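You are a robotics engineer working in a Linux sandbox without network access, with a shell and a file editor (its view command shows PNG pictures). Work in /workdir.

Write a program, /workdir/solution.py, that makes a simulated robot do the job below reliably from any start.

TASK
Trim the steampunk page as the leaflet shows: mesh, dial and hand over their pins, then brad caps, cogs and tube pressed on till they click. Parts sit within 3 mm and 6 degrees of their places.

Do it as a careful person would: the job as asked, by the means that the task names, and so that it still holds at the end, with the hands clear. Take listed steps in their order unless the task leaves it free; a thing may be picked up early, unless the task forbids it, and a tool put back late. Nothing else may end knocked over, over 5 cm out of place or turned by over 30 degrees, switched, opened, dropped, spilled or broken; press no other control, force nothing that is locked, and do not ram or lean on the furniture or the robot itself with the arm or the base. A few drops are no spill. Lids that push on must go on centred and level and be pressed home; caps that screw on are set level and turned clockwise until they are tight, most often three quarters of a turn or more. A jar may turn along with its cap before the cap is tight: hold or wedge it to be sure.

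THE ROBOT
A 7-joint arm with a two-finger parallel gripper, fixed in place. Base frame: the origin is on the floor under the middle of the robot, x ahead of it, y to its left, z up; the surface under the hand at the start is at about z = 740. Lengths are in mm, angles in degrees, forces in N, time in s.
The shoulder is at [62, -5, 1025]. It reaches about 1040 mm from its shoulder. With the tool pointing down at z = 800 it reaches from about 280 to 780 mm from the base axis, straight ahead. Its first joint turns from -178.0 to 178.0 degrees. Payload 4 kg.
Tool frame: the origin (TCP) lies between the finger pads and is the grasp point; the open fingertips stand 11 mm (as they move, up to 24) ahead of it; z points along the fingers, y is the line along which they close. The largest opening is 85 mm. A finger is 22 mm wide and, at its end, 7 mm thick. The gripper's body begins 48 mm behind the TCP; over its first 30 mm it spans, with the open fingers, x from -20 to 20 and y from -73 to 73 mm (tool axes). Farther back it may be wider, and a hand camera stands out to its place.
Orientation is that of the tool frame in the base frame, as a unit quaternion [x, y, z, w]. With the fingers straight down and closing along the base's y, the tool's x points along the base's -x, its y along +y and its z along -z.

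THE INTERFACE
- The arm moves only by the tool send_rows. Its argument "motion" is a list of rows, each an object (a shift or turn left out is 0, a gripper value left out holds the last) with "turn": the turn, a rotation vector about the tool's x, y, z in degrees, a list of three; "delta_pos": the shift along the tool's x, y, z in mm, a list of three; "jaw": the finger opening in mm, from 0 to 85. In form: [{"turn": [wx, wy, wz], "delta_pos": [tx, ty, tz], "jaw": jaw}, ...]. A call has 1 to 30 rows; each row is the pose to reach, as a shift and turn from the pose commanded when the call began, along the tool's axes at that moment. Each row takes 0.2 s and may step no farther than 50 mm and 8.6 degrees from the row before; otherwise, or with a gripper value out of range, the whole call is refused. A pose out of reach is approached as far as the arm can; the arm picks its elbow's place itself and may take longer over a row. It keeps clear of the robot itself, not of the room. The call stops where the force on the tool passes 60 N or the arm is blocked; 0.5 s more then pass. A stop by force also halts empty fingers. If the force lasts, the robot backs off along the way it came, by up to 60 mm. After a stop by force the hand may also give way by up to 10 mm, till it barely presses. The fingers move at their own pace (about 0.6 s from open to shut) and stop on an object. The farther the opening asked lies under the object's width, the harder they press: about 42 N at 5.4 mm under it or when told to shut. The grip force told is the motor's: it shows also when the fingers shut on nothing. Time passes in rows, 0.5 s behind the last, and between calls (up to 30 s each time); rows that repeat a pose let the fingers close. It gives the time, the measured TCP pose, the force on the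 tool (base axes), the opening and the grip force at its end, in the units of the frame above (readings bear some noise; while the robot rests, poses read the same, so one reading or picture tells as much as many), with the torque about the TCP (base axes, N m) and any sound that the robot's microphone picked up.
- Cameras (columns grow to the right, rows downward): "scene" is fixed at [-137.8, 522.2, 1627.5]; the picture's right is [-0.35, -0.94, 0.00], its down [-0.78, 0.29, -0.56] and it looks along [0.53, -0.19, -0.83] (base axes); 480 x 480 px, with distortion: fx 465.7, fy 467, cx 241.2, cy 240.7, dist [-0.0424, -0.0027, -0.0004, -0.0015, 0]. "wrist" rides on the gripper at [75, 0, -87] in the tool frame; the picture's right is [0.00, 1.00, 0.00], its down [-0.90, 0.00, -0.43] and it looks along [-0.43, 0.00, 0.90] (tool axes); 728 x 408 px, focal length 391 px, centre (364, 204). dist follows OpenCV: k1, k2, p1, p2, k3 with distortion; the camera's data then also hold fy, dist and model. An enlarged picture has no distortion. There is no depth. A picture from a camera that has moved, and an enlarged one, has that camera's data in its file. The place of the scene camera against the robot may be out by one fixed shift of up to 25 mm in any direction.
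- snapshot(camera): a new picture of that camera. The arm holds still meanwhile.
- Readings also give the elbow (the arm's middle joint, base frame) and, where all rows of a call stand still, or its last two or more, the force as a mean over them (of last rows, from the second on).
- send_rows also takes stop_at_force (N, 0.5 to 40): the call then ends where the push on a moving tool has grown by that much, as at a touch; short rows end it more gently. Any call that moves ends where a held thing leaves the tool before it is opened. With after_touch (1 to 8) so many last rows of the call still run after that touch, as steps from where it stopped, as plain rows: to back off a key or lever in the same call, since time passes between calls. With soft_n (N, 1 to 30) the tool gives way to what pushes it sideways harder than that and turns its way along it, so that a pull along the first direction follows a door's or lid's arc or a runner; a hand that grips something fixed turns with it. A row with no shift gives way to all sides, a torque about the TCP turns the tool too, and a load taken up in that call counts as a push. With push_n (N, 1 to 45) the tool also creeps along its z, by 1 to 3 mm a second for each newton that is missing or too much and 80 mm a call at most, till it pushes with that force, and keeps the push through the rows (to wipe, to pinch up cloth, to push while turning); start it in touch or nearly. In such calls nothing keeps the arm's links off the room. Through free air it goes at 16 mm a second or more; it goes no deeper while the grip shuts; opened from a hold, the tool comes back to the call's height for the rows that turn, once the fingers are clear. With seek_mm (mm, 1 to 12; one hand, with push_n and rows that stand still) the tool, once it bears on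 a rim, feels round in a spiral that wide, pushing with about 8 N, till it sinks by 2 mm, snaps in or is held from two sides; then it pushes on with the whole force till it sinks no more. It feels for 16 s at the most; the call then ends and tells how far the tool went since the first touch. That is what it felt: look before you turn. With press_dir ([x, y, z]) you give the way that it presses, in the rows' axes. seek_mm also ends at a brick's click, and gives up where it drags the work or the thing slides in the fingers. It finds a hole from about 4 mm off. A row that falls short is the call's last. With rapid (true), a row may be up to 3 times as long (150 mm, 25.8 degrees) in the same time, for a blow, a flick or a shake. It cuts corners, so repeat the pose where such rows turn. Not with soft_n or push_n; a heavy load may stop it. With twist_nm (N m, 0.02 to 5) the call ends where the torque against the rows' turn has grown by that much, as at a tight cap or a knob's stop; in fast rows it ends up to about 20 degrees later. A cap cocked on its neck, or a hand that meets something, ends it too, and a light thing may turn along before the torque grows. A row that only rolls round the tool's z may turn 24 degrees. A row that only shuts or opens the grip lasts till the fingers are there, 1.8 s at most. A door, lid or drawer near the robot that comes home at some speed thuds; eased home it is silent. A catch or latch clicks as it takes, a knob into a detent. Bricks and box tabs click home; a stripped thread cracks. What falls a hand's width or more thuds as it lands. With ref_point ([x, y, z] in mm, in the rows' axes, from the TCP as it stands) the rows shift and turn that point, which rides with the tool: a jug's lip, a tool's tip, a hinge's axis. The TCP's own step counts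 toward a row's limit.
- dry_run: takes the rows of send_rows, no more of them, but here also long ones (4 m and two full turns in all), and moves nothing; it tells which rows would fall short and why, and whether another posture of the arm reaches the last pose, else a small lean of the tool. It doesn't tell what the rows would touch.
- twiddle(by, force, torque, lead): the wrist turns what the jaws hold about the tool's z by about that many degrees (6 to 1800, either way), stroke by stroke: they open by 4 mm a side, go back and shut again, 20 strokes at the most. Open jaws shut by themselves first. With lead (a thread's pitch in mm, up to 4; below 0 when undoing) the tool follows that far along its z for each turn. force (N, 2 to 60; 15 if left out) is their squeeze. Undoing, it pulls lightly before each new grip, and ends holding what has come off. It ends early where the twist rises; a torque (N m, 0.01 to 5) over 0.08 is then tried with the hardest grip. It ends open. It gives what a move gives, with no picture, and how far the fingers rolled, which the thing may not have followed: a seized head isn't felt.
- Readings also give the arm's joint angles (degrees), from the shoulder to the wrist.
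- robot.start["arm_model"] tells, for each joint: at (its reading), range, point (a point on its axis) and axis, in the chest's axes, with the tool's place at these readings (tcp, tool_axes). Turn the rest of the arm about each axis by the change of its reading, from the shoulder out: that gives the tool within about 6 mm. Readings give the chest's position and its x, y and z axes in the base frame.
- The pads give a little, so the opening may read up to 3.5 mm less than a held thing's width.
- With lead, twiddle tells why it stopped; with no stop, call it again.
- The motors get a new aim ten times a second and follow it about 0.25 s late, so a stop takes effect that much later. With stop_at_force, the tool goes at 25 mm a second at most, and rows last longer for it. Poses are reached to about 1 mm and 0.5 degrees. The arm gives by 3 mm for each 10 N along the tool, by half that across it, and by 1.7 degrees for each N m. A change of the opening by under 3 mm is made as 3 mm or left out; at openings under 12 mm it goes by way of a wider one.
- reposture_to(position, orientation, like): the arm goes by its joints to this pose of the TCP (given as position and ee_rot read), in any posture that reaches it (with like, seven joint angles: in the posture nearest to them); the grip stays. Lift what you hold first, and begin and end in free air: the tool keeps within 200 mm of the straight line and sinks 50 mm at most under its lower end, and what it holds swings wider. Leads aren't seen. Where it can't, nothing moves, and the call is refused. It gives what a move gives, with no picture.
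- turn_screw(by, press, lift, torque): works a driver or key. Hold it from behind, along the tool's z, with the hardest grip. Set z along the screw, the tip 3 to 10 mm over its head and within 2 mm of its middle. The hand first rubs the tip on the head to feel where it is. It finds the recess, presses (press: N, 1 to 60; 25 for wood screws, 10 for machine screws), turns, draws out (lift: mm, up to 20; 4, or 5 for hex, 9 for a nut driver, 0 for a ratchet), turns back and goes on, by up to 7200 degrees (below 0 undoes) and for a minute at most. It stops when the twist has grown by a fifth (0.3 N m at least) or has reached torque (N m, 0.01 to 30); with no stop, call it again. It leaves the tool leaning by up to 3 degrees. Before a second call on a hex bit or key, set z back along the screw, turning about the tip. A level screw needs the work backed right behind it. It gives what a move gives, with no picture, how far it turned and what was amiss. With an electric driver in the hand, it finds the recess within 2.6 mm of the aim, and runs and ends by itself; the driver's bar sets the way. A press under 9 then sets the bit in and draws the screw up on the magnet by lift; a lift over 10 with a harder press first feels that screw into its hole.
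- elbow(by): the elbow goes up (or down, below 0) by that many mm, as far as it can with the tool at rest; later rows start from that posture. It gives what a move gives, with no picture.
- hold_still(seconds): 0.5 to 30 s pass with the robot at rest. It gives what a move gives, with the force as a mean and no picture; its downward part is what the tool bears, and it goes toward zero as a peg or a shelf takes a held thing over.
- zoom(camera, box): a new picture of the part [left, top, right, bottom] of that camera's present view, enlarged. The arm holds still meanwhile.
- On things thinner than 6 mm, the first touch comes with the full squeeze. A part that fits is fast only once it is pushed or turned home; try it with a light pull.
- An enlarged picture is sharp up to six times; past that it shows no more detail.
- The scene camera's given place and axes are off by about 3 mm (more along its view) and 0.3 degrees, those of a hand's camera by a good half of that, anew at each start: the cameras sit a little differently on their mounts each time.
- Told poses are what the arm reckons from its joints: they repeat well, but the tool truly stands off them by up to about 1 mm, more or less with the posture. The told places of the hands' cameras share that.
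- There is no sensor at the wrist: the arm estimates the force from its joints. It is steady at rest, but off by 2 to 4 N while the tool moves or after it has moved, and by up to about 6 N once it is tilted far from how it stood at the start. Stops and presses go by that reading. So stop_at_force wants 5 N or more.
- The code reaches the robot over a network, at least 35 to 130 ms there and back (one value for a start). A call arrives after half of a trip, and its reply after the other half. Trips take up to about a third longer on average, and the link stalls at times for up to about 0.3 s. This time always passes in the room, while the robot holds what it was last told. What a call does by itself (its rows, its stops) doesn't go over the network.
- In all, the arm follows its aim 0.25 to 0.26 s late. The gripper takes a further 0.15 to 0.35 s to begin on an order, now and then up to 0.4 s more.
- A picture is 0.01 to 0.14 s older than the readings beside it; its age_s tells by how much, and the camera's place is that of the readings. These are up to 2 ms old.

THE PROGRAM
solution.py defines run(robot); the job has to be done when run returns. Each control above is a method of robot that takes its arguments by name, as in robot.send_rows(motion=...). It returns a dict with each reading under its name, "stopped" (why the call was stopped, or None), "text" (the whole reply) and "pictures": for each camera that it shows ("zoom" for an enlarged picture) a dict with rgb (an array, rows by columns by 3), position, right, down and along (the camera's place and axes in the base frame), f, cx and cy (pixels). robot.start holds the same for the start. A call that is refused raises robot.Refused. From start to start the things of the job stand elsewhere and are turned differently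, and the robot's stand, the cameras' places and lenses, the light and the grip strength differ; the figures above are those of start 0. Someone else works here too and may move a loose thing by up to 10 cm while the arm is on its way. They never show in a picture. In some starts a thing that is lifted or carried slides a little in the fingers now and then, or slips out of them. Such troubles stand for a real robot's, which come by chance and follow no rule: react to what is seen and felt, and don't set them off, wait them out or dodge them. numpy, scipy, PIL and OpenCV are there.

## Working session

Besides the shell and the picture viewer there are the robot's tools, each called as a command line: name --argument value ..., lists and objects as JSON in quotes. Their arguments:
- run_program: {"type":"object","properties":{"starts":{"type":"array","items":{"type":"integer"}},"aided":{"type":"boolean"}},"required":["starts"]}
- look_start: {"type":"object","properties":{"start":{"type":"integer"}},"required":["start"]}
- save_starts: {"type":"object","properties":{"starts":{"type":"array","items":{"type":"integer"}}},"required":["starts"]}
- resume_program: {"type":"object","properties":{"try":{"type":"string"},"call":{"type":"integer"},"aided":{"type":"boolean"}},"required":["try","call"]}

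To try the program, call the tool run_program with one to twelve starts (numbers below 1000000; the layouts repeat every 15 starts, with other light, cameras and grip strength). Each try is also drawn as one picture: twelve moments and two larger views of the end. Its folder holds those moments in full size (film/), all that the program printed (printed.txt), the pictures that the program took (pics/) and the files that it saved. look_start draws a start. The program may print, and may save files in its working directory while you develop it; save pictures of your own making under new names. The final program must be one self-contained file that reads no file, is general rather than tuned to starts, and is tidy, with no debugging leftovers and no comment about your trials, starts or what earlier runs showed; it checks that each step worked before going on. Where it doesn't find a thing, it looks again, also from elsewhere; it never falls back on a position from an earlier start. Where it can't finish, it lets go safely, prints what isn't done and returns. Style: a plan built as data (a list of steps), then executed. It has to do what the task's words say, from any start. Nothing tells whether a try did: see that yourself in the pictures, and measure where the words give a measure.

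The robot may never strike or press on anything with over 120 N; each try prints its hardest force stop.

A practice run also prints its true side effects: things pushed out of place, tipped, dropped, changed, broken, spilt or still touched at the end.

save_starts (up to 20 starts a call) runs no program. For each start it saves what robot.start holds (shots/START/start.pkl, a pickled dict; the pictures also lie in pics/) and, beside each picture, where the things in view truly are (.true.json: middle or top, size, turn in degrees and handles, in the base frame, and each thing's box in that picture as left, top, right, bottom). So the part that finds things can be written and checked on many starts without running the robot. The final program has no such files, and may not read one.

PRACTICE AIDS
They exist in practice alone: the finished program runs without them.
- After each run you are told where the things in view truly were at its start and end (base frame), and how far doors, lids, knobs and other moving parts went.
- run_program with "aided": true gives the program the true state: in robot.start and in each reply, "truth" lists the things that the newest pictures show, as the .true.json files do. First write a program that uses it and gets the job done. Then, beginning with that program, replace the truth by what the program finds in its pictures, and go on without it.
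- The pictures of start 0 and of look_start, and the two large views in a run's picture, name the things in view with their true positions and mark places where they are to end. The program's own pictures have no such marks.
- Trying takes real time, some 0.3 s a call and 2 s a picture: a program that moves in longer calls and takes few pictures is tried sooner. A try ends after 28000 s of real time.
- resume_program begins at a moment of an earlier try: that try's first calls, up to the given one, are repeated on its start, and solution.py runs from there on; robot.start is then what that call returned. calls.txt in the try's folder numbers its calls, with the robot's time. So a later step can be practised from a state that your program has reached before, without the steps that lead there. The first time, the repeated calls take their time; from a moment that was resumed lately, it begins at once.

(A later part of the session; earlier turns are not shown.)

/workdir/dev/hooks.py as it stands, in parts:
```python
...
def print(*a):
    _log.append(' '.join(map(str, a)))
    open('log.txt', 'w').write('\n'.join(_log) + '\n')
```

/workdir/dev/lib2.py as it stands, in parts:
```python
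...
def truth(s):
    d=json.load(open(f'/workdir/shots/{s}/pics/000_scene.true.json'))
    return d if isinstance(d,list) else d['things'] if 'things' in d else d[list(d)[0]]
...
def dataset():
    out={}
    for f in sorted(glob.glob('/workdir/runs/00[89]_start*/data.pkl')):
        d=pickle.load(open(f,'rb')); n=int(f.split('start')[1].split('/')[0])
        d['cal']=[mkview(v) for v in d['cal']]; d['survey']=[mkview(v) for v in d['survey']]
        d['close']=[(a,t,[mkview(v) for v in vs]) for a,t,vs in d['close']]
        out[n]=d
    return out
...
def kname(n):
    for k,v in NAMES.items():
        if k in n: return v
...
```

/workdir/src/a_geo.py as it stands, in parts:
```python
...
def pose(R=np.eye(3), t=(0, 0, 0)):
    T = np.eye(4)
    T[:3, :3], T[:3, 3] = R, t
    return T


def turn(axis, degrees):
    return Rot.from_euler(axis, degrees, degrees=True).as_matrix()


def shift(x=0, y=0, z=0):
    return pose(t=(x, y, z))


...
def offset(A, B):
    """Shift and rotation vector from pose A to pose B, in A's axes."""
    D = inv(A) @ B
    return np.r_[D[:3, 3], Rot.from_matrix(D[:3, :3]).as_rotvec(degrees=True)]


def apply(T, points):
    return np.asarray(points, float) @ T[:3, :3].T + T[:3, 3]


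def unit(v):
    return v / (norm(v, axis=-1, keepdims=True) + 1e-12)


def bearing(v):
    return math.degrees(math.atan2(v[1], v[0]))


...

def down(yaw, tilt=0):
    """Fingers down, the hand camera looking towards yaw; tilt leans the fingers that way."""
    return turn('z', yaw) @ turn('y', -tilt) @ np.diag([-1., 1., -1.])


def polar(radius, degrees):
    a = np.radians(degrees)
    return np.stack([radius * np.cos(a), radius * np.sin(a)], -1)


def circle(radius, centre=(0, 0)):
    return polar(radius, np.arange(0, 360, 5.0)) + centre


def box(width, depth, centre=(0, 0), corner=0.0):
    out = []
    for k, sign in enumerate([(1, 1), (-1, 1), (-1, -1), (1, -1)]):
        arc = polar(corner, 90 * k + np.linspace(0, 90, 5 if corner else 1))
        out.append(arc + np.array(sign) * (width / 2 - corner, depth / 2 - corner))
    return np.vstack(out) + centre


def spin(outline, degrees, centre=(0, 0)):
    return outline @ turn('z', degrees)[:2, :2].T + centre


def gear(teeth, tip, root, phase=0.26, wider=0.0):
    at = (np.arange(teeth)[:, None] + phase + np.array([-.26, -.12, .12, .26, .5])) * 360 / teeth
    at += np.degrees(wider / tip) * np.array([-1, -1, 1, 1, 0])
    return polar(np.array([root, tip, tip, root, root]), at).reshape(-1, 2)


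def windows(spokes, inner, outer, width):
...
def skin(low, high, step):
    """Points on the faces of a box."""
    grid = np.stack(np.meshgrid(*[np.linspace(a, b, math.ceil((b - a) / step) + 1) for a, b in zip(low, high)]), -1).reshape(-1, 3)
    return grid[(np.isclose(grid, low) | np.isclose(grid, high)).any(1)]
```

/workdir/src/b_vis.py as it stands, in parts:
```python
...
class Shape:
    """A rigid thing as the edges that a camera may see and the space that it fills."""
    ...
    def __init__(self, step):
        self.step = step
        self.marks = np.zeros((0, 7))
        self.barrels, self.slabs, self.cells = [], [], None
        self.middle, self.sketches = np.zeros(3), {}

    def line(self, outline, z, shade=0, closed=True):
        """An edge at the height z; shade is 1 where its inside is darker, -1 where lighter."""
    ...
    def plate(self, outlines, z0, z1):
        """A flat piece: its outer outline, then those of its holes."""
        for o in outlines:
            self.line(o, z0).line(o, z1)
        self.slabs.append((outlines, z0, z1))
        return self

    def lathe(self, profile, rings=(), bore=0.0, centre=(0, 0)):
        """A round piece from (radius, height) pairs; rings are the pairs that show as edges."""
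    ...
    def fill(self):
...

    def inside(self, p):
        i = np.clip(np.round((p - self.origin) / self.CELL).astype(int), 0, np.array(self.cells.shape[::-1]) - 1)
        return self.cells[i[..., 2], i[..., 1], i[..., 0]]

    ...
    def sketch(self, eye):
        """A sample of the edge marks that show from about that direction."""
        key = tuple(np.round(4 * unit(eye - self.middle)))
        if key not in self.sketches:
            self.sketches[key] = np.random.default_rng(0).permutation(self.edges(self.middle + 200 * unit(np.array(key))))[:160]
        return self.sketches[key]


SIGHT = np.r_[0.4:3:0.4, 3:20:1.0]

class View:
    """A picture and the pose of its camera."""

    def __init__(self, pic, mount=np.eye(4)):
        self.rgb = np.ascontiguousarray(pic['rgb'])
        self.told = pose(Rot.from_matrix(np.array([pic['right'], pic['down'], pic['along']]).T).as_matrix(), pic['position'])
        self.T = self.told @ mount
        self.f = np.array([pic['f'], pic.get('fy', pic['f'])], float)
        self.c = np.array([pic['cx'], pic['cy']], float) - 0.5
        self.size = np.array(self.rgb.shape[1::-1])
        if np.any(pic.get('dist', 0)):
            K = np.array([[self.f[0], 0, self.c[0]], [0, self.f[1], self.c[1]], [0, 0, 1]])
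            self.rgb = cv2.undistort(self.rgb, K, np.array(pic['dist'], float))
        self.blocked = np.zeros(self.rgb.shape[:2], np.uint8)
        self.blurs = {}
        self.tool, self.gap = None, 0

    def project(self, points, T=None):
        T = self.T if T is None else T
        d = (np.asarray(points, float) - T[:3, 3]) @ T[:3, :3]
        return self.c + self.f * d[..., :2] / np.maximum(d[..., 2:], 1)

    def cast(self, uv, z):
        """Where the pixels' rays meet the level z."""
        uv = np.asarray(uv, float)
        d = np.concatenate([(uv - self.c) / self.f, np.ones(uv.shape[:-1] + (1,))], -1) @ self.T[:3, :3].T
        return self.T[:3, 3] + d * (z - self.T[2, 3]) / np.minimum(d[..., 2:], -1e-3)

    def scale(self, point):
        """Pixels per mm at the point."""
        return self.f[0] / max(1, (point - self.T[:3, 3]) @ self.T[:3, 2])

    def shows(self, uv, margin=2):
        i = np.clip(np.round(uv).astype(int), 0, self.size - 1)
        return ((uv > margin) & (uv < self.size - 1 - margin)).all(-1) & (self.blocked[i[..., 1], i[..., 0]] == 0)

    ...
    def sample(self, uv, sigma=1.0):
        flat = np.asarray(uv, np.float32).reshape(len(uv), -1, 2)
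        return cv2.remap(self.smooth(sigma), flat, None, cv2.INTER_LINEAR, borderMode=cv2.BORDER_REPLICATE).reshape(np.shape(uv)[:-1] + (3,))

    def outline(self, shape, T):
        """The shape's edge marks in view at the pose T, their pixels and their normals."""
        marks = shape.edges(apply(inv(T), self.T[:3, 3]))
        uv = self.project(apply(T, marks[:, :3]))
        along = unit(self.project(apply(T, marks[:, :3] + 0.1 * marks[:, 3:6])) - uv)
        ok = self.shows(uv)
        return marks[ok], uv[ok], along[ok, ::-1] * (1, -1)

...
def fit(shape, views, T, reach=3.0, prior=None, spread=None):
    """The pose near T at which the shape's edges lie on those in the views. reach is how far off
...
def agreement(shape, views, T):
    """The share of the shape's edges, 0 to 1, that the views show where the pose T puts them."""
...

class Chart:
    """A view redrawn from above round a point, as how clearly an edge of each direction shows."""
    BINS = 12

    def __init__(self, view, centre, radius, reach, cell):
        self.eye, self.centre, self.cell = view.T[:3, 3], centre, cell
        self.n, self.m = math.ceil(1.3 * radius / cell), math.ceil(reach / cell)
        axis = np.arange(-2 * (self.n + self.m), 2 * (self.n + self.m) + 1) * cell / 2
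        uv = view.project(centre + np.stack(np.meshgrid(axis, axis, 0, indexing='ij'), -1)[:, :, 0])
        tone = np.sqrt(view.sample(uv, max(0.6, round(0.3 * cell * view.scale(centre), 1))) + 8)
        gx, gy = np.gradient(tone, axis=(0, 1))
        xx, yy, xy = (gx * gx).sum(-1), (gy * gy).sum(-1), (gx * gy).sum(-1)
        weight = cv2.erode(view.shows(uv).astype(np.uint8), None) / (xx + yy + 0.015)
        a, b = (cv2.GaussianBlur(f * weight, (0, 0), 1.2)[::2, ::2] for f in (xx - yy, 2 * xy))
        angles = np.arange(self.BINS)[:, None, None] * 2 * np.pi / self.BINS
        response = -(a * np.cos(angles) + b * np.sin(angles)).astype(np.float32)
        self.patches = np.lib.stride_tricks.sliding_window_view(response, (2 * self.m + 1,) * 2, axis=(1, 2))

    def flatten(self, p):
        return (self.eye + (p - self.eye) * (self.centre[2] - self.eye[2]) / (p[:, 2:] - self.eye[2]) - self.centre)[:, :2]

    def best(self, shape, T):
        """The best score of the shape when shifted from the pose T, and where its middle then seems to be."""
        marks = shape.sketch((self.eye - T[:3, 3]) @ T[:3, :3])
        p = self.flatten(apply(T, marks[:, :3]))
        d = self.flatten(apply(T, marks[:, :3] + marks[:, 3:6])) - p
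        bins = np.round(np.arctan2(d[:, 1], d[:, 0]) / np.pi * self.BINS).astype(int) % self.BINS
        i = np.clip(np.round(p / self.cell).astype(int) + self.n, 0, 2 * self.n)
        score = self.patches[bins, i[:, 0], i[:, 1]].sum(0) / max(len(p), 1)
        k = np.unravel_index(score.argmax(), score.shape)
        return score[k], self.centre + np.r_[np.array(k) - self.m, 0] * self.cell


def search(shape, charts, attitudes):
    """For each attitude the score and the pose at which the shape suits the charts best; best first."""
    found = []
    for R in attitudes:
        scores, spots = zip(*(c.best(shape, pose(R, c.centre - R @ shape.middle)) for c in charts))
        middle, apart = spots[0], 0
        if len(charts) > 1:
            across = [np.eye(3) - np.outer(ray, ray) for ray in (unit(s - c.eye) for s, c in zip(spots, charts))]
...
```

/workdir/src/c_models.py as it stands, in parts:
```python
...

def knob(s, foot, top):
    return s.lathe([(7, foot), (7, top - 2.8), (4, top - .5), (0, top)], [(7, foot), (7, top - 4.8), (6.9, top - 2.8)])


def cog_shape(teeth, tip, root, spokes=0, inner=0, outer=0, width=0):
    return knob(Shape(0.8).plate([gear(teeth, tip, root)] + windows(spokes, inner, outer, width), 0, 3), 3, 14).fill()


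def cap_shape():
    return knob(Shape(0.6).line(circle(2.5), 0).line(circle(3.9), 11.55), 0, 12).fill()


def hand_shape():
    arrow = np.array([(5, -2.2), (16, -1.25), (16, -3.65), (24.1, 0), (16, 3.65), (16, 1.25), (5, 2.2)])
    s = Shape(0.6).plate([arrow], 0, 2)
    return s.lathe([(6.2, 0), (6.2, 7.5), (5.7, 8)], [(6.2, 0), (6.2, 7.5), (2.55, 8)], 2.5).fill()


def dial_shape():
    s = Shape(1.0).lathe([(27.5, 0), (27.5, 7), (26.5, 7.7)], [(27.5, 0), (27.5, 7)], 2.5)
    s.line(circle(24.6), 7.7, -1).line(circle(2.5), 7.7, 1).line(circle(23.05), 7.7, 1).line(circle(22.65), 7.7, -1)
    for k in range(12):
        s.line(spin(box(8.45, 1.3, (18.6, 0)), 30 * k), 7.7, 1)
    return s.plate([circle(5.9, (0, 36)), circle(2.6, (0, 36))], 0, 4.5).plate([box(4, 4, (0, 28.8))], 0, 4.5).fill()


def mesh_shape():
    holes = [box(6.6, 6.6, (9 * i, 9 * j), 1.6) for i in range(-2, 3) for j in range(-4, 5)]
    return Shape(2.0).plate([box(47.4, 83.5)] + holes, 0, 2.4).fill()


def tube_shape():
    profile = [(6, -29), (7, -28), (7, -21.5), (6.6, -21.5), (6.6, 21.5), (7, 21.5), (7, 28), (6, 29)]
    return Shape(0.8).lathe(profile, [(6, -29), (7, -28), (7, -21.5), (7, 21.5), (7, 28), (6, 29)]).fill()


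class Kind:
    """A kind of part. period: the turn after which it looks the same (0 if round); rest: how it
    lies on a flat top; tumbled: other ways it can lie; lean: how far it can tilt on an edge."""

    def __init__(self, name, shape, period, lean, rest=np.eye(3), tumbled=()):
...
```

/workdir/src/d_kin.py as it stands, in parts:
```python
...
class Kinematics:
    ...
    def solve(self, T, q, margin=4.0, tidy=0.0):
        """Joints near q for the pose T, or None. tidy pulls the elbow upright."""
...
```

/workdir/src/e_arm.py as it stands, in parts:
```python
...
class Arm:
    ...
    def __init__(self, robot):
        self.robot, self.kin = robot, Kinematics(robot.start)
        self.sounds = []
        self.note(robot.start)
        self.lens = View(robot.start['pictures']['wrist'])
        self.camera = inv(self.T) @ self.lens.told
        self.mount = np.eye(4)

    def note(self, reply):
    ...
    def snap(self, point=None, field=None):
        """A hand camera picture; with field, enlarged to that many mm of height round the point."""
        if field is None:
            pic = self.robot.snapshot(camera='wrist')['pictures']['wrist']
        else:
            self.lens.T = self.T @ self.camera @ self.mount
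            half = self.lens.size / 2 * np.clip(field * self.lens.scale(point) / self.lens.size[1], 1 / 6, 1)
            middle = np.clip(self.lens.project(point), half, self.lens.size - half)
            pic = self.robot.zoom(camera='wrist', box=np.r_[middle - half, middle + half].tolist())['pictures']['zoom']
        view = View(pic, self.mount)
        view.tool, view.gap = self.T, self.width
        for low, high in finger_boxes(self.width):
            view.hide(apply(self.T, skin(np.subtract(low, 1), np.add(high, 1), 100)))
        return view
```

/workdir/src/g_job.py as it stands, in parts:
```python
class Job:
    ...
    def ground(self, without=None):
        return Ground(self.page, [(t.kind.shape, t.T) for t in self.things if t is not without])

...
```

View /workdir/pics/m0.png

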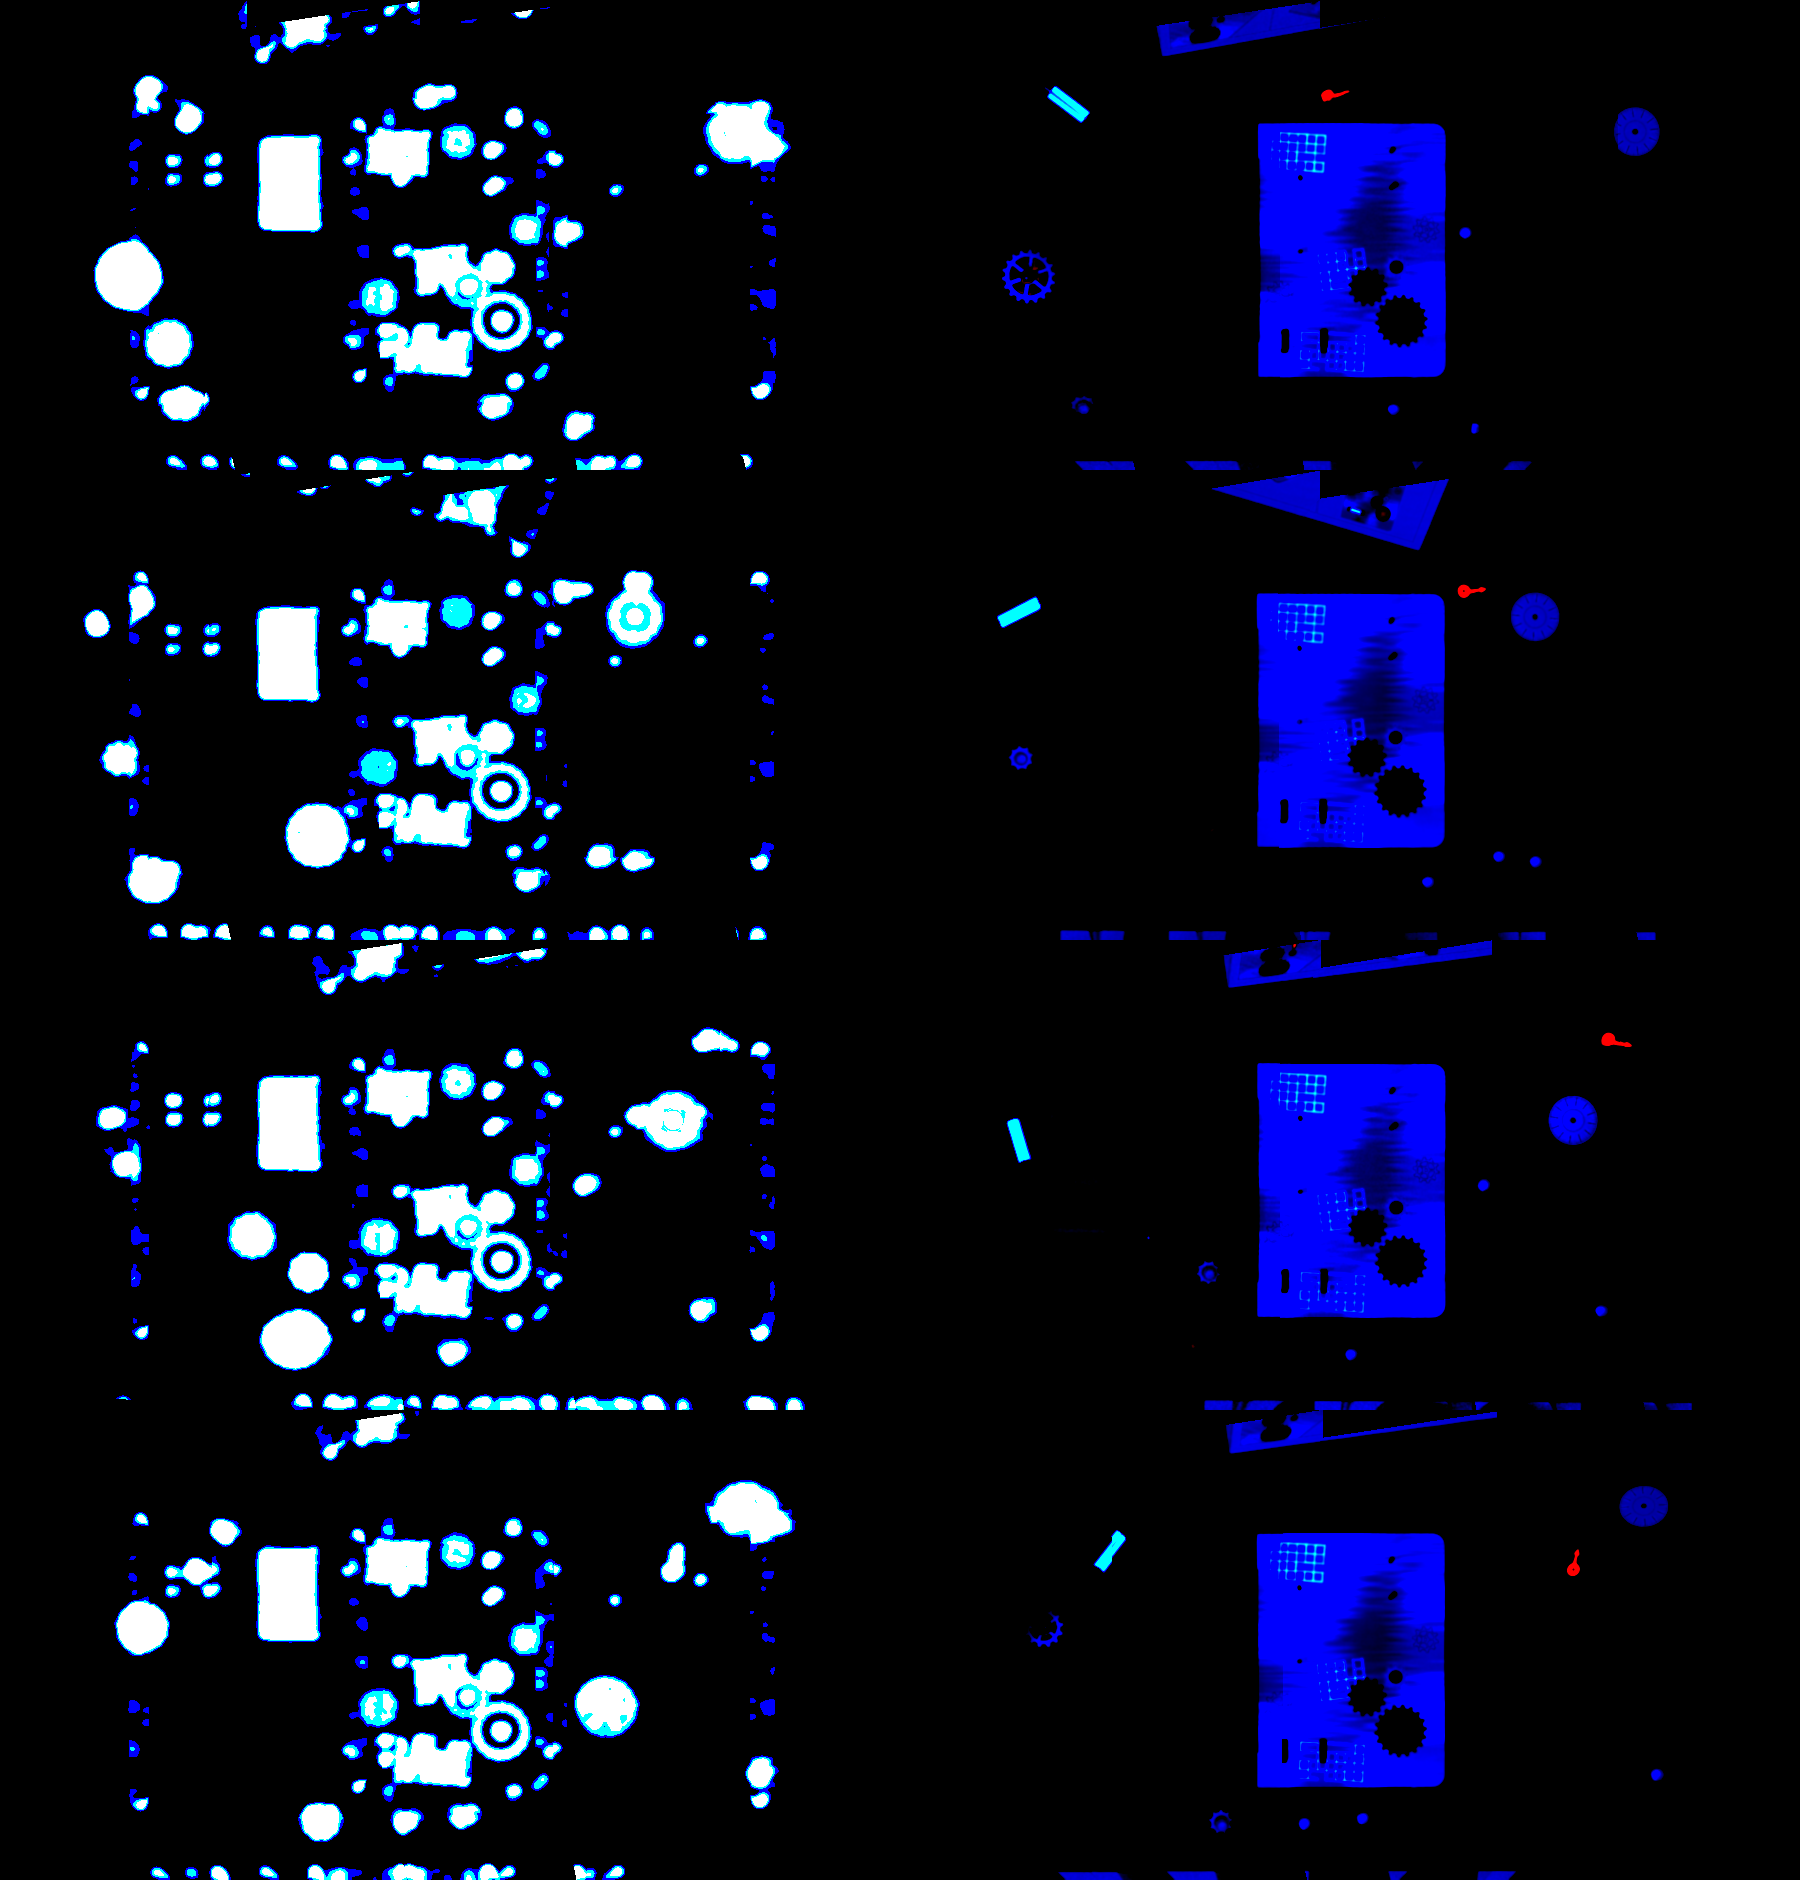

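```bash
cd /workdir; python - <<'E'
p='/workdir/src/b_vis.py'
s=open(p).read()
s=s[:s.index('class Chart:')]
s=s.replace("""    def __init__(self, pic, mount=np.eye(4)):
        self.rgb = np.ascontiguousarray(pic['rgb'])
""","""    def __init__(self, pic, mount=np.eye(4), wood=(205, 160, 108)):
        self.rgb, self.wood = np.ascontiguousarray(pic['rgb']), np.array(wood)
""")
s=s.replace("""    def outline(self, shape, T):""","""    def tint(self, rgb, name):
        \"\"\"How surely, 0 to 1, these colours are of the named sort; the board's wood is the reference.\"\"\"
        r, g, b = np.moveaxis(np.log(rgb / self.wood + 0.08), -1, 0)
        return np.clip({'red': 4 * (r + b - 2 * g - 0.25), 'teal': 4 * (g - r - 0.35), 'grey': 7 * (b - r - 0.16),
                        'dark': np.maximum(7 * (b - r - 0.16), -4 * (r + 0.8))}[name], 0, 1)

    def outline(self, shape, T):""")
s=s.replace("""        self.middle, self.sketches = np.zeros(3), {}
""","""        self.middle, self.sketches = np.zeros(3), {}
        self.colour, self.spots = None, None
""")
s=s.replace("""    def inside(self, p):""","""    def paint(self, colour, z0, z1, radius=99.0):
        \"\"\"Names the colour that the thing has between two heights.\"\"\"
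        p = np.random.default_rng(0).uniform(self.low, self.high, (5000, 3))
        self.colour = colour
        self.spots = p[self.inside(p) & (p[:, 2] > z0) & (p[:, 2] < z1) & (norm(p[:, :2], axis=1) < radius)][:40]
        return self

    def inside(self, p):""")
s+='''class Chart:
    """A view redrawn from above round a point, as how clearly an edge of each direction shows."""
    BINS = 12

    def __init__(self, shape, view, centre, reach, cell):
        self.shape, self.eye, self.centre, self.cell = shape, view.T[:3, 3], centre, cell
        self.n, self.m = math.ceil(1.3 * shape.radius / cell), math.ceil(reach / cell)
        axis = np.arange(-2 * (self.n + self.m), 2 * (self.n + self.m) + 1) * cell / 2
        uv = view.project(centre + np.stack(np.meshgrid(axis, axis, 0, indexing='ij'), -1)[:, :, 0])
        rgb = view.sample(uv, max(0.6, round(0.3 * cell * view.scale(centre), 1)))
        gx, gy = np.gradient(np.sqrt(rgb + 8), axis=(0, 1))
        xx, yy, xy = (gx * gx).sum(-1), (gy * gy).sum(-1), (gx * gy).sum(-1)
        weight = cv2.erode(view.shows(uv).astype(np.uint8), None) / (xx + yy + 0.015)
        a, b = (cv2.GaussianBlur(f * weight, (0, 0), 1.2)[::2, ::2] for f in (xx - yy, 2 * xy))
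        layers = [-a * math.cos(t) - b * math.sin(t) for t in np.arange(self.BINS) * 2 * np.pi / self.BINS]
        if shape.colour:
            layers.append(view.tint(rgb[::2, ::2], shape.colour))
        self.patches = np.lib.stride_tricks.sliding_window_view(np.float32(layers), (2 * self.m + 1,) * 2, axis=(1, 2))

    def flatten(self, p):
        return (self.eye + (p - self.eye) * (self.centre[2] - self.eye[2]) / (p[:, 2:] - self.eye[2]) - self.centre)[:, :2]

    def gather(self, layer, p):
        i = np.clip(np.round(p / self.cell).astype(int) + self.n, 0, 2 * self.n)
        return self.patches[layer, i[:, 0], i[:, 1]].sum(0) / len(p)

    def best(self, R):
        """The best score of the shape in this attitude, and where its middle then seems to be."""
        T = pose(R, self.centre - R @ self.shape.middle)
        marks = self.shape.sketch((self.eye - T[:3, 3]) @ R)
        p = self.flatten(apply(T, marks[:, :3]))
        d = self.flatten(apply(T, marks[:, :3] + marks[:, 3:6])) - p
        score = self.gather(np.round(np.arctan2(d[:, 1], d[:, 0]) / np.pi * self.BINS).astype(int) % self.BINS, p)
        if self.shape.colour:
            score += COLOUR * (self.gather(self.BINS, self.flatten(apply(T, self.shape.spots))) - 1)
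        k = np.unravel_index(score.argmax(), score.shape)
        return score[k], self.centre + np.r_[np.array(k) - self.m, 0] * self.cell


def search(shape, views, centre, attitudes, reach, cell):
    """For each attitude the score and pose at which the shape suits the views best; best first."""
    charts, found = [Chart(shape, v, centre, reach, cell) for v in views], []
    for R in attitudes:
        scores, spots = zip(*(c.best(R) for c in charts))
        middle, apart = spots[0], 0
        if len(charts) > 1:
            across = [np.eye(3) - np.outer(ray, ray) for ray in (unit(s - c.eye) for s, c in zip(spots, charts))]
            middle = np.linalg.solve(sum(across), sum(A @ s for A, s in zip(across, spots)))
            apart = norm(across[0] @ (middle - spots[0])) + max(0, abs(middle[2] - centre[2]) - 12)
        found.append((np.mean(scores) - 0.03 * apart, pose(R, middle - R @ shape.middle)))
    return sorted(found, key=lambda f: -f[0])


def merit(shape, views, T):
    """How well the views bear out the shape's edges and colour at the pose T."""
    if not shape.colour:
        return agreement(shape, views, T)
    tint = np.mean([v.tint(v.sample(v.project(apply(T, shape.spots))), shape.colour) for v in views])
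    return agreement(shape, views, T) + COLOUR * (tint - 1)


'''
s=s.replace("SIGHT = np.r_[0.4:3:0.4, 3:20:1.0]","SIGHT = np.r_[0.4:3:0.4, 3:20:1.0]  # steps along a line of sight\nCOLOUR = 0.3  # the weight of colour beside edges")
open(p,'w').write(s)

p='/workdir/src/c_models.py'
s=open(p).read()
s=s[:s.index('def knob(')]+'''def knob(s, foot, top):
    profile = [(6.8, foot), (6.8, top - 2.6), (4, top - .75), (0, top)]
    return s.lathe(profile, [(6.8, foot + .25), (6.9, top - 4.65), (6.65, top - 2.45)])


def cog_shape(teeth, tip, root, spokes=0, inner=0, outer=0, width=0):
    return knob(Shape(0.8).plate([gear(teeth, tip, root)] + windows(spokes, inner, outer, width), 0, 3), 3, 14).fill()


def cap_shape():
    return knob(Shape(0.6).line(circle(2.2), 0).line(circle(4), 11.25), 0, 12).fill().paint('grey', 8, 11, 4)


def hand_shape():
    arrow = np.array([(5, -2.2), (16, -1.25), (16, -3.65), (24.1, 0), (16, 3.65), (16, 1.25), (5, 2.2)])
    s = Shape(0.6).plate([arrow], 0, 2)
    return s.lathe([(6.2, 0), (6.2, 7.5), (5.7, 8)], [(6.2, 0), (6.2, 7.5), (2.55, 8)], 2.5).fill().paint('red', 0, 4)


def dial_shape():
    s = Shape(1.0).lathe([(27.5, 0), (27.5, 7), (26.5, 7.7)], [(27.5, 0), (27.5, 7)], 2.5)
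    s.line(circle(24.6), 7.7, -1).line(circle(2.5), 7.7, 1).line(circle(23.05), 7.7, 1).line(circle(22.65), 7.7, -1)
    for k in range(12):
        s.line(spin(box(8.45, 1.3, (18.6, 0)), 30 * k), 7.7, 1)
    return s.plate([circle(5.9, (0, 36)), circle(2.6, (0, 36))], 0, 4.5).plate([box(4, 4, (0, 28.8))], 0, 4.5).fill()


def mesh_shape():
    holes = [box(6.6, 6.6, (9 * i, 9 * j), 1.6) for i in range(-2, 3) for j in range(-4, 5)]
    return Shape(2.0).plate([box(47.4, 83.5)] + holes, 0, 2.4).fill()


def tube_shape():
    half = [(6.5, 21.6), (6.8, 21.6), (6.8, 28.5), (6.3, 29)]
    s = Shape(0.8).lathe([(r, -z) for r, z in half[::-1]] + half, [(6.55, -28.75), (6.8, -21.6), (6.8, 21.6), (6.55, 28.75)])
    return s.fill().paint('teal', -21, 21)


def spins(step, start=0, stop=360):
    return [pose(turn('z', a)) for a in np.arange(start, stop - 1e-6, step)]


@dataclass
class Pinch:
    """A way to take a part: the fingers close along x of each frame, on the points of contact."""
    width: float
    frames: list
    contact: np.ndarray
    length: float


def barrel(width, z0, z1, frames):
    return Pinch(width, frames, np.c_[np.zeros((16, 2)), np.linspace(z0, z1, 16)], z1 - z0)


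def faces(width, radius):
    disc = np.vstack([polar(r * radius, np.arange(0, 360, 30)) for r in (0.6, 0.9)])
    return Pinch(width, [pose(turn('y', 90), (0, 0, width / 2)), pose(turn('y', -90), (0, 0, width / 2))],
                 np.c_[disc, np.full(len(disc), width / 2)], 2 * radius)


@dataclass(eq=False)
class Kind:
    name: str
    shape: Shape
    count: int
    period: float  # the turn about z after which it looks the same; 0 if it is round
    lean: float  # how far it can tilt where it rests on an edge
    sign: tuple  # what gives it away in a survey: which map, over what radius, how full
    pinches: list
    twins: list = ()  # poses in which it looks nearly the same
    tumbled: list = ()  # other ways in which it can lie
    lies: bool = False  # its z axis is level when it rests
    squeeze: float = 6.0

    def __post_init__(self):
        self.same = spins(self.period or 10)
        if self.lies:
            self.same += [pose(turn('x', 180)) @ S for S in self.same]
        self.rest = turn('y', 90) if self.lies else np.eye(3)
        self.points = self.shape.marks[:, :3]

    def attitudes(self, rest, lean, slack=1.9):
        """The ways it may lie like that, tilted by up to lean, so close together that its rim moves by slack."""
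        step = min(15, math.degrees(slack / self.shape.radius))
        full = self.period if abs(rest[2, 2]) > 0.5 else 180 if self.lies else 360
        yaws = np.linspace(0, full, max(1, math.ceil(full / step)), endpoint=False)
        grid = np.arange(-(lean // (1.8 * step)), lean // (1.8 * step) + 1) * 1.8 * step
        tilts = [(a, b, 0) for a in grid for b in grid if math.hypot(a, b) <= lean + 1]
        return [R @ turn('z', yaw) @ rest for R in Rot.from_rotvec(tilts, degrees=True).as_matrix() for yaw in yaws]

    def upright(self, R):
        """The nearest attitude in which it rests on a flat top."""
        axis = unit(R[:, 2] * (1, 1, 0)) if self.lies else np.array([0, 0, 1.])
        return swing(R[:, 2], axis) @ R


def make_kinds():
    side, over = turn('x', 90), turn('x', 180)
    edge = Pinch(50, spins(180, 0, 180), np.c_[np.zeros(41), np.linspace(-40, 40, 41), np.full(41, 1.2)], 30)
    steps = [shift(x, y) for x in (-9, 0, 9) for y in (-9, 0, 9)]
    return {k.name: k for k in (
        Kind('mesh', mesh_shape(), 1, 180, 12, ('busy', 26, 0.85), [edge], steps, squeeze=3.5),
        Kind('dial', dial_shape(), 1, 360, 24, ('busy', 26, 0.6), [barrel(55, 0.3, 7, spins(10))], spins(30)),
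        Kind('large cog', cog_shape(18, 27, 23.55, 6, 8, 19.65, 3.3), 1, 60, 30, ('busy', 26, 0.75),
             [barrel(13.6, 3, 11.3, spins(10, 0, 60))], spins(20, 0, 60)),
        Kind('middle cog', cog_shape(13, 20, 16.55, 5, 8, 13.6, 2.6), 1, 360, 42, ('busy', 19, 0.75),
             [barrel(13.6, 3, 11.3, spins(10))], spins(360 / 13)),
        Kind('tube', tube_shape(), 1, 0, 28, ('teal', 22, 0.2), [barrel(13, -20, 20, spins(360))], lies=True),
        Kind('small cog', cog_shape(9, 14, 11.25).paint('dark', 0, 3), 1, 40, 55, ('dark', 11, 0.4),
             [barrel(13.6, 3, 11.3, spins(10, 0, 40))]),
        Kind('hand', hand_shape(), 1, 360, 45, ('red', 12, 0.12), [barrel(12.4, 0.3, 7.5, spins(10)), faces(8, 6)],
             tumbled=[side, side.T, over]),
        Kind('cap', cap_shape(), 3, 0, 45, ('grey', 6, 0.3), [barrel(13.6, 0.3, 9.3, spins(360))], tumbled=[side, over]))}


@dataclass(eq=False)
class Thing:
    kind: Kind
    T: np.ndarray
    placed: bool = False

    @property
    def middle(self):
        return apply(self.T, self.kind.shape.middle)


'''
open(p,'w').write(s)

p='/workdir/src/a_geo.py'
s=open(p).read()
s=s.replace('''def down(yaw''','''def swing(a, b):
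    """The least rotation that takes the unit vector a to b."""
    axis = np.cross(a, b)
    return Rot.from_rotvec(unit(axis) * math.atan2(norm(axis), a @ b)).as_matrix()


def down(yaw''')
open(p,'w').write(s)

p='/workdir/src/e_arm.py'
s=open(p).read()
s=s.replace("self.mount = np.eye(4)\n","self.mount, self.wood = np.eye(4), self.lens.wood\n").replace("View(pic, self.mount)","View(pic, self.mount, self.wood)")
open(p,'w').write(s)
E
cat > src/f_ground.py <<'E'
# ---------------------------------------------------------------- the table

TABLE, BOARD = -13.0, -4.0
CRUISE = 42.0
PINS = [(40, 62, 24), (40, 98, 12), (-50, 71, 10.2), (-50, -1, 10.2), (50, -70, 10.2), (16.4, -36.4, 10.2), (44.7, -16.6, 10.2)]
FIXTURES = ([(box(620, 290), BOARD), (box(187, 251), 0)]
            + [(box(9, 184, (x, 0)), 4) for x in (-98.5, 98.5)] + [(box(124, 9, (0, y)), 4) for y in (-130.5, 130.5)]
            + [(circle(2, (x, y)), z) for x, y, z in PINS] + [(box(6, 21, (x, -88)), 11.5) for x in (-65, -27)]
            + [(box(7, 4, (x, y)), 2) for x in (-277, -239) for y in (71, 90)]
            + [(circle(2, at), 2) for at in ((167, 61), (252, 81))]
            + [(box(44, 80, (-165, 65)), 4)])


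class Ground:
    """How high everything on the table stands, on a 1 mm grid of the page's frame."""
    LOW = np.array([-750, -500])

    def __init__(self, page, leaflet, things=()):
        self.frame = inv(page)
        self.z = np.full((1200, 1500), TABLE, np.float32)
        for outline, z in FIXTURES:
            self.add(outline, z)
        for thing in things:
            for outlines, z0, z1 in thing.kind.shape.slabs:
                p = apply(self.frame @ thing.T, np.vstack([np.c_[outlines[0], np.full(len(outlines[0]), z)] for z in (z0, z1)]))
                self.add(p[:, :2], p[:, 2].max())
        left, right = np.array(leaflet, float)
        back = unit(right - left)[::-1] * (-1, 1)
        for depth in range(0, 130, 2):
            self.add(np.array([left + depth * back, right + depth * back, right + 200 * back, left + 200 * back]), TABLE + 2.1 * (depth + 2))
        self.grown = {0: self.z}

    def add(self, outline, z):
        hull = cv2.convexHull(np.round(outline - self.LOW).astype(np.int32))
        x, y, w, h = cv2.boundingRect(hull)
        patch = self.z[max(y, 0):y + h, max(x, 0):x + w]
        if patch.size:
            np.maximum(patch, cv2.fillConvexPoly(patch.copy(), hull - (max(x, 0), max(y, 0)), float(z)), out=patch)

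    def clearance(self, T, points, margin=1):
        """How far the points stay above everything at the pose or poses T, with all things taken
        to be wider by margin (mm)."""
        if margin not in self.grown:
            disc = cv2.getStructuringElement(cv2.MORPH_ELLIPSE, (2 * abs(margin) + 1,) * 2)
            self.grown[margin] = (cv2.dilate if margin > 0 else cv2.erode)(self.z, disc)
        F = np.float32(self.frame @ T)
        x, y, z = np.moveaxis(F[..., :3, :3] @ np.float32(points.T) + F[..., :3, 3:], -2, 0)
        i, j = (np.clip(v - low + 0.5, 0, n - 1).astype(int) for v, low, n in zip((x, y), self.LOW, self.z.shape[::-1]))
        return (z - self.grown[margin][j, i]).min(-1)

    def misfit(self, kind, T):
        """How far a part at the pose T would float or be sunk in."""
        return max(0, self.clearance(T, kind.points, 2), -self.clearance(T, kind.points, -2))


def locate(kind, views, centre, ground):
    """The merit and pose of a part of this kind that lies near the centre, from close views."""
    shape, found = kind.shape, []
    for doubt, rest, lean in [(0, kind.rest, 0), (0.03, kind.rest, kind.lean)] + [(0.08, R, 25) for R in kind.tumbled]:
        for score, T in search(shape, views, centre, kind.attitudes(rest, lean), 10, 0.7)[:3]:
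            T = fit(shape, views, T, 1.6)
            if kind.twins:
                T = fit(shape, views, max((T @ S for S in kind.twins), key=lambda T: agreement(shape, views, T)), 1.0)
            options = [T]
            level = pose(kind.upright(T[:3, :3]), T[:3, 3])
            if not kind.lies and norm(offset(level, T)[3:]) < math.degrees(0.9 / shape.radius):
                level = shift(z=-ground.clearance(level, kind.points, -2)) @ level
                options.append(fit(shape, views, level, 1.6, spread=(3, 3, 0.02, 0.02, 0.02, 10)))
            for T, bonus in zip(options, (0, 0.06)):
                found.append((merit(shape, views, T) + bonus - doubt - 0.06 * min(4, max(0, ground.misfit(kind, T) - 1)), T))
    return max(found, key=lambda f: f[0])


class Survey:
    """Several views joined to one picture of the table from above, 1 mm to the pixel."""
    LOW, HIGH = np.array([-600, -207]), np.array([600, 330])

    def __init__(self, views, page):
        self.views, self.page = views, page
        x, y = np.meshgrid(*(np.arange(a, b) for a, b in zip(self.LOW, self.HIGH)))
        self.x, self.y = x, y
        grid = apply(page, np.stack([x, y, np.full(x.shape, BOARD)], -1))
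        self.maps = {name: np.zeros(x.shape, np.float32) for name in ('busy', 'red', 'teal', 'grey', 'dark')}
        self.inside, self.source = np.zeros(x.shape, np.float32), np.zeros(x.shape, int)
        for k, view in enumerate(views):
            uv = view.project(grid)
            rgb, inside = view.sample(uv), cv2.distanceTransform(view.shows(uv).astype(np.uint8), cv2.DIST_L2, 3)
            gx, gy = np.gradient(np.log(rgb / view.wood + 0.08), axis=(0, 1))
            xx, yy, xy = (cv2.GaussianBlur(f.sum(-1), (0, 0), 3) for f in (gx * gx, gy * gy, gx * gy))
            better = inside > np.maximum(self.inside, 3)
            for name, layer in self.maps.items():
                layer[better] = ((xx + yy) / 2 - np.hypot((xx - yy) / 2, xy) > 7e-4 if name == 'busy' else view.tint(rgb, name))[better]
            self.inside[better], self.source[better] = inside[better], k

    def covers(self, point):
        i = np.round(apply(inv(self.page), point)[:2] - self.LOW).astype(int)
        return (i >= 0).all() and (i < self.HIGH - self.LOW).all() and self.inside[i[1], i[0]] > 25

    def blank(self, outline):
        hull = cv2.convexHull(np.round(outline - self.LOW).astype(np.int32))
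        for layer in self.maps.values():
            cv2.fillConvexPoly(layer, hull, 0)

    def explain(self, thing):
        """Takes a thing that is known out of the maps."""
        i = np.clip(np.round(apply(inv(self.page), thing.middle)[:2] - self.LOW).astype(int), 0, self.HIGH - self.LOW - 1)
        view = self.views[self.source[i[1], i[0]]]
        seen = view.cast(view.project(apply(thing.T, thing.kind.points)), self.page[2, 3] + BOARD)
        self.blank(apply(inv(self.page), seen)[:, :2])

    def leaflet(self):
        """The two ends of the leaflet's foot, or None if it is not in the picture."""
        pale = (self.maps['grey'] > 0.3) & (self.maps['teal'] < 0.3) & (self.y > 140)
        labels, n = ndimage.label(pale)
        spans = [(s[1].stop - s[1].start, k + 1) for k, s in enumerate(ndimage.find_objects(labels))]
        mask = np.isin(labels, [k for span, k in spans if span > 70])
        columns = np.flatnonzero(mask.any(0))
        if not len(columns):
            return None
        foot = np.c_[columns, mask[:, columns].argmax(0)] + self.LOW
        lines = [(np.abs(d - at) < 2, angle, at) for angle in np.arange(-35, 35, 0.5)
                 for d in [foot @ polar(1, angle + 90)] for at in np.percentile(d, (3, 15, 30))]
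        on, angle, at = max(lines, key=lambda line: line[0].sum())
        along = foot[on] @ polar(1, angle)
        unseen = max(0, 420 - np.ptp(along))
        ends = along.min() - 8 - unseen * (angle < 4), along.max() + 8 + unseen * (angle > -4)
        return [polar(s, angle) + polar(at - 1, angle + 90) for s in ends]

    def seek(self, kind, ground):
        """Scores and poses of what may be parts of this kind; best first."""
        name, radius, full = kind.sign
        disc = cv2.getStructuringElement(cv2.MORPH_ELLIPSE, (2 * radius + 1,) * 2).astype(np.float32)
        share = cv2.filter2D(self.maps[name], -1, disc / disc.sum())
        if name == 'grey':
            share *= cv2.blur(self.maps['busy'], (13, 13)) > 0.5
        share = cv2.GaussianBlur(share, (0, 0), radius / 5)
        flat = [R for rest in [kind.rest, *kind.tumbled] for R in kind.attitudes(rest, 0, 2.4)]
        found = []
        while share.max() > 0.9 * full and len(found) < 200:
            j, i = np.unravel_index(share.argmax(), share.shape)
            cv2.circle(share, (int(i), int(j)), 11, 0, -1)
            spot = apply(self.page, (*(self.LOW + (i, j)), BOARD))
            view = self.views[self.source[j, i]]
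            height = -ground.clearance(shift(*spot), skin((-6, -6, 0), (6, 6, 0), 6), -2) + (kind.rest @ kind.shape.middle)[2] + 7 * kind.lies
            centre = view.cast(view.project(spot), spot[2] + height)
            found.append(search(kind.shape, [view], centre, flat, 10, 1.0)[0] + (view,))
        found.sort(key=lambda f: -f[0])
        tilted = kind.attitudes(kind.rest, kind.lean, 3.0)
        for k, (score, T, view) in enumerate(found[:6]):
            if score < 0.45:
                other, U = search(kind.shape, [view], apply(T, kind.shape.middle), tilted, 8, 1.0)[0]
                if other - 0.03 > score:
                    found[k] = other - 0.03, U, view
        apart = []
        for score, T, view in sorted(found, key=lambda f: -f[0]):
            if all(norm(apply(T, kind.shape.middle) - apply(U, kind.shape.middle)) > 1.3 * kind.shape.radius for _, U in apart):
                apart.append((score, T))
        return apart


E
cat > dev/t12.py <<'E'
exec(open('/workdir/dev/lib2.py').read())
D=dataset(); K=make_kinds()
def wood(d):
    P=apply(d['page'],np.c_[np.random.uniform(110,300,800)*np.random.choice([-1,1],800),np.random.uniform(-140,140,800),np.full(800,-4)])
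    return np.median(np.vstack([v.sample(uv)[v.shows(uv)] for v in d['survey'] for uv in [v.project(P)]]),0)
for n in list(D)[int(sys.argv[1])::2]:
    d=D[n]; w=wood(d)
    for v in d['survey']: v.wood=w
    t0=time.time(); S=Survey(d['survey'],d['page']); L=S.leaflet(); g=Ground(d['page'],L or [(-330,240),(330,240)])
    tr=[t for v in d['survey'] for t in v.truth]; lf=[t for t in tr+truth(n%15) if 'leaflet' in t['name']]
    print('==',n,w,None if L is None else np.ravel(L).round(), (apply(inv(d['page']),lf[0]['centre']).round(),round(lf[0]['yaw']-bearing(d['page'][:3,0]))) if lf else '')
    S.blank(box(191,255))
    if L is not None:
        b=unit(L[1]-L[0])[::-1]*(-1,1); S.blank(np.array([L[0],L[1],L[1]+300*b,L[0]+300*b]))
    out=''
    for k in K.values():
        f=S.seek(k,g); c=[np.array(t['centre']) for t in tr if kname(t['name'])==k.name]
        out+=' | '+k.name[:5]+' '+' '.join('%.2f%s'%(s,'(%.0f)'%e if e<12 else 'x') for s,T in f[:k.count+2] for e in [min([norm(apply(T,k.shape.middle)-x) for x in c]+[99])])
        for s,T in f[:k.count]: S.explain(Thing(k,T))
    print(out,'%.0fs'%(time.time()-t0))
E
export OMP_NUM_THREADS=1; python dev/t12.py 0 >/tmp/a.txt & python dev/t12.py 1 > /tmp/b.txt; wait; cat /tmp/a.txt /tmp/b.txt
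```

```text
== 11 [212.58 165.68 112.95] [-196.  192.  234.  264.] (array([  1., 327., 120.]), 10)
 | mesh 0.67(1) 0.17x 0.16x | dial 0.74(1) 0.29x 0.22x | large 0.65(3) 0.15x | middl 0.52(1) 0.24x | tube 0.53(1) | small 0.32(6) | hand 0.50(1) | cap 0.61(1) 0.58(1) 0.40(3) 5s
== 5 [192.12 151.44  99.15] [-139.  167.  279.  291.] (array([ 44., 325., 120.]), 17)
 | mesh 0.66(1) 0.16x 0.13x | dial 0.68(1) 0.25x 0.12x | large 0.60(1) 0.17x | middl 0.40(7) 0.27x 0.24x | tube 0.64(1) | small 0.37(5) 0.17x | hand 0.53(2) | cap 0.60(1) 0.58(1) 0.56(1) 6s
== 15 [183.83 147.47 101.7 ] [-188.  236.  244.  171.] (array([ 42., 301., 121.]), -8)
 | mesh 0.71(1) 0.16x 0.13x | dial 0.67x 0.28x 0.16x | large 0.54(1) 0.17x | middl 0.64(1) 0.23x | tube 0.57(1) | small 0.49(1) | hand 0.61(1) | cap 0.65(1) 0.63(1) 0.60(1) 4s
== 17 [197.45 155.05 103.56] [-256.  300.  163.  180.] (array([-17., 337., 120.]), -17)
 | mesh 0.63(1) 0.16x 0.14x | dial 0.69(1) 0.26x 0.16x | large 0.61(0) 0.17x | middl 0.56(5) 0.21x 0.20x | tube 0.65(1) | small 0.45(1) | hand 0.64(1) | cap 0.61(1) 0.58(0) 0.54(1) 5s
== 19 [199.94 158.58 110.11] [-129.  205.  304.  261.] (array([ 76., 333., 120.]), 8)
 | mesh 0.66(1) 0.15x 0.14x | dial 0.62(11) 0.24x 0.15x | large 0.67(1) 0.17x | middl 0.66(1) 0.24x 0.22x | tube 0.64(1) | small 0.44(1) | hand 0.61(1) | cap 0.67(1) 0.62(1) 0.62(2) 4s
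== 22 [212.57 167.11 111.66] [-277.  241.  157.  196.] (array([-50., 318., 120.]), -6)
 | mesh 0.66(1) 0.16x 0.14x | dial 0.63(10) 0.26x 0.19x | large 0.49(8) 0.17x | middl 0.52(0) 0.22x | tube 0.61(0) | small 0.54(1) | hand 0.60(1) | cap 0.60(0) 0.57(0) 0.49(1) 5s
== 25 [191.55 157.83 118.54] None (array([-13., 344., 120.]), 6)
 | mesh 0.60(1) 0.16x 0.12x | dial 0.57(9) 0.26x 0.16x | large 0.53(0) 0.16x | middl 0.47(1) 0.23x 0.20x | tube 0.67(1) | small 0.48(1) 0.13x | hand 0.64(1) | cap 0.64(1) 0.62(1) 0.57(0) 0.28x 0.27x 5s
== 28 [237.43 176.43 114.7 ] [-130.  200.  303.  253.] (array([ 77., 327., 121.]), 7)
 | mesh 0.69(1) 0.16x 0.13x | dial 0.67(2) 0.27x 0.17x | large 0.43(8) 0.17x | middl 0.56(1) 0.22x | tube 0.63(1) | small 0.45(0) | hand 0.60(10) 0.45x | cap 0.68(2) 0.61(1) 0.55(2) 4s
== 14 [209.53 160.77 106.47] [-342.  287.   77.  167.] (array([-103.,  325.,  120.]), -17)
 | mesh 0.71(0) 0.17x 0.14x | dial 0.69(2) 0.32x 0.16x | large 0.57(1) 0.18x | middl 0.39(5) 0.30x | tube 0.60(5) | small 0.61(1) | hand 0.65(1) | cap 0.68(0) 0.60(2) 0.54(1) 5s
== 9 [207.29 163.34 106.73] [-355.  211.   83.  208.] (array([-132.,  310.,  120.]), -1)
 | mesh 0.69(2) 0.14x 0.14x | dial 0.73(1) 0.26x 0.15x | large 0.54(1) 0.20x | middl 0.64(2) 0.19x | tube 0.63(2) | small 0.16(3) | hand 0.67(1) | cap 0.61(2) 0.61(2) 0.57(2) 4s
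== 16 [167.29 128.51  85.95] [-622.  258.  166.  224.] (array([-51., 338., 120.]), -1)
 | mesh 0.66(2) 0.13x 0.13x | dial 0.69(2) 0.25x 0.16x | large 0.62(1) 0.17x | middl 0.57(1) 0.27x 0.18x | tube 0.66(1) | small 0.33(6) 0.17x | hand 0.63(1) | cap 0.60(0) 0.58(1) 0.57(1) 5s
== 18 [227.89 177.87 117.06] [-221.  231.  283.  200.] (array([  3., 318., 120.]), -4)
 | mesh 0.67(1) 0.18x 0.15x | dial 0.64(8) 0.27x 0.13x | large 0.53(1) 0.16x | middl 0.51(1) 0.24x | tube 0.63(4) | small 0.44(6) | hand 0.59(1) | cap 0.63(0) 0.60(1) 0.58(2) 5s
== 21 [223.28 184.31 130.56] [-153.  167.  279.  228.] (array([ 50., 297., 120.]), 8)
 | mesh 0.65(1) 0.14x 0.13x | dial 0.71(1) 0.23x 0.18x | large 0.59(1) 0.17x | middl 0.58(1) 0.23x 0.22x | tube 0.61(1) | small 0.38(5) 0.08x | hand 0.58(1) | cap 0.62(1) 0.60(1) 0.56(1) 4s
== 23 [213.58 168.16 115.3 ] [-159.  225.  276.  191.] (array([ 68., 306., 120.]), -5)
 | mesh 0.69(1) 0.14x 0.14x | dial 0.68(0) 0.24x 0.18x | large 0.45(7) 0.16x | middl 0.56(0) 0.30x 0.23x | tube 0.63(2) | small 0.46(5) 0.16x | hand 0.63(1) | cap 0.68(1) 0.64(1) 0.55(1) 4s
== 27 [186.99 146.17  97.91] [-126.  227.  310.  231.] (array([ 93., 329., 120.]), 1)
 | mesh 0.64(1) 0.13x 0.12x | dial 0.58x 0.22x 0.19x | large 0.43(5) 0.13x | middl 0.62(1) 0.22x 0.21x | tube 0.63(5) | small 0.50(1) | hand 0.43(5) | cap 0.62(1) 0.61(1) 0.59(1) 5s
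```

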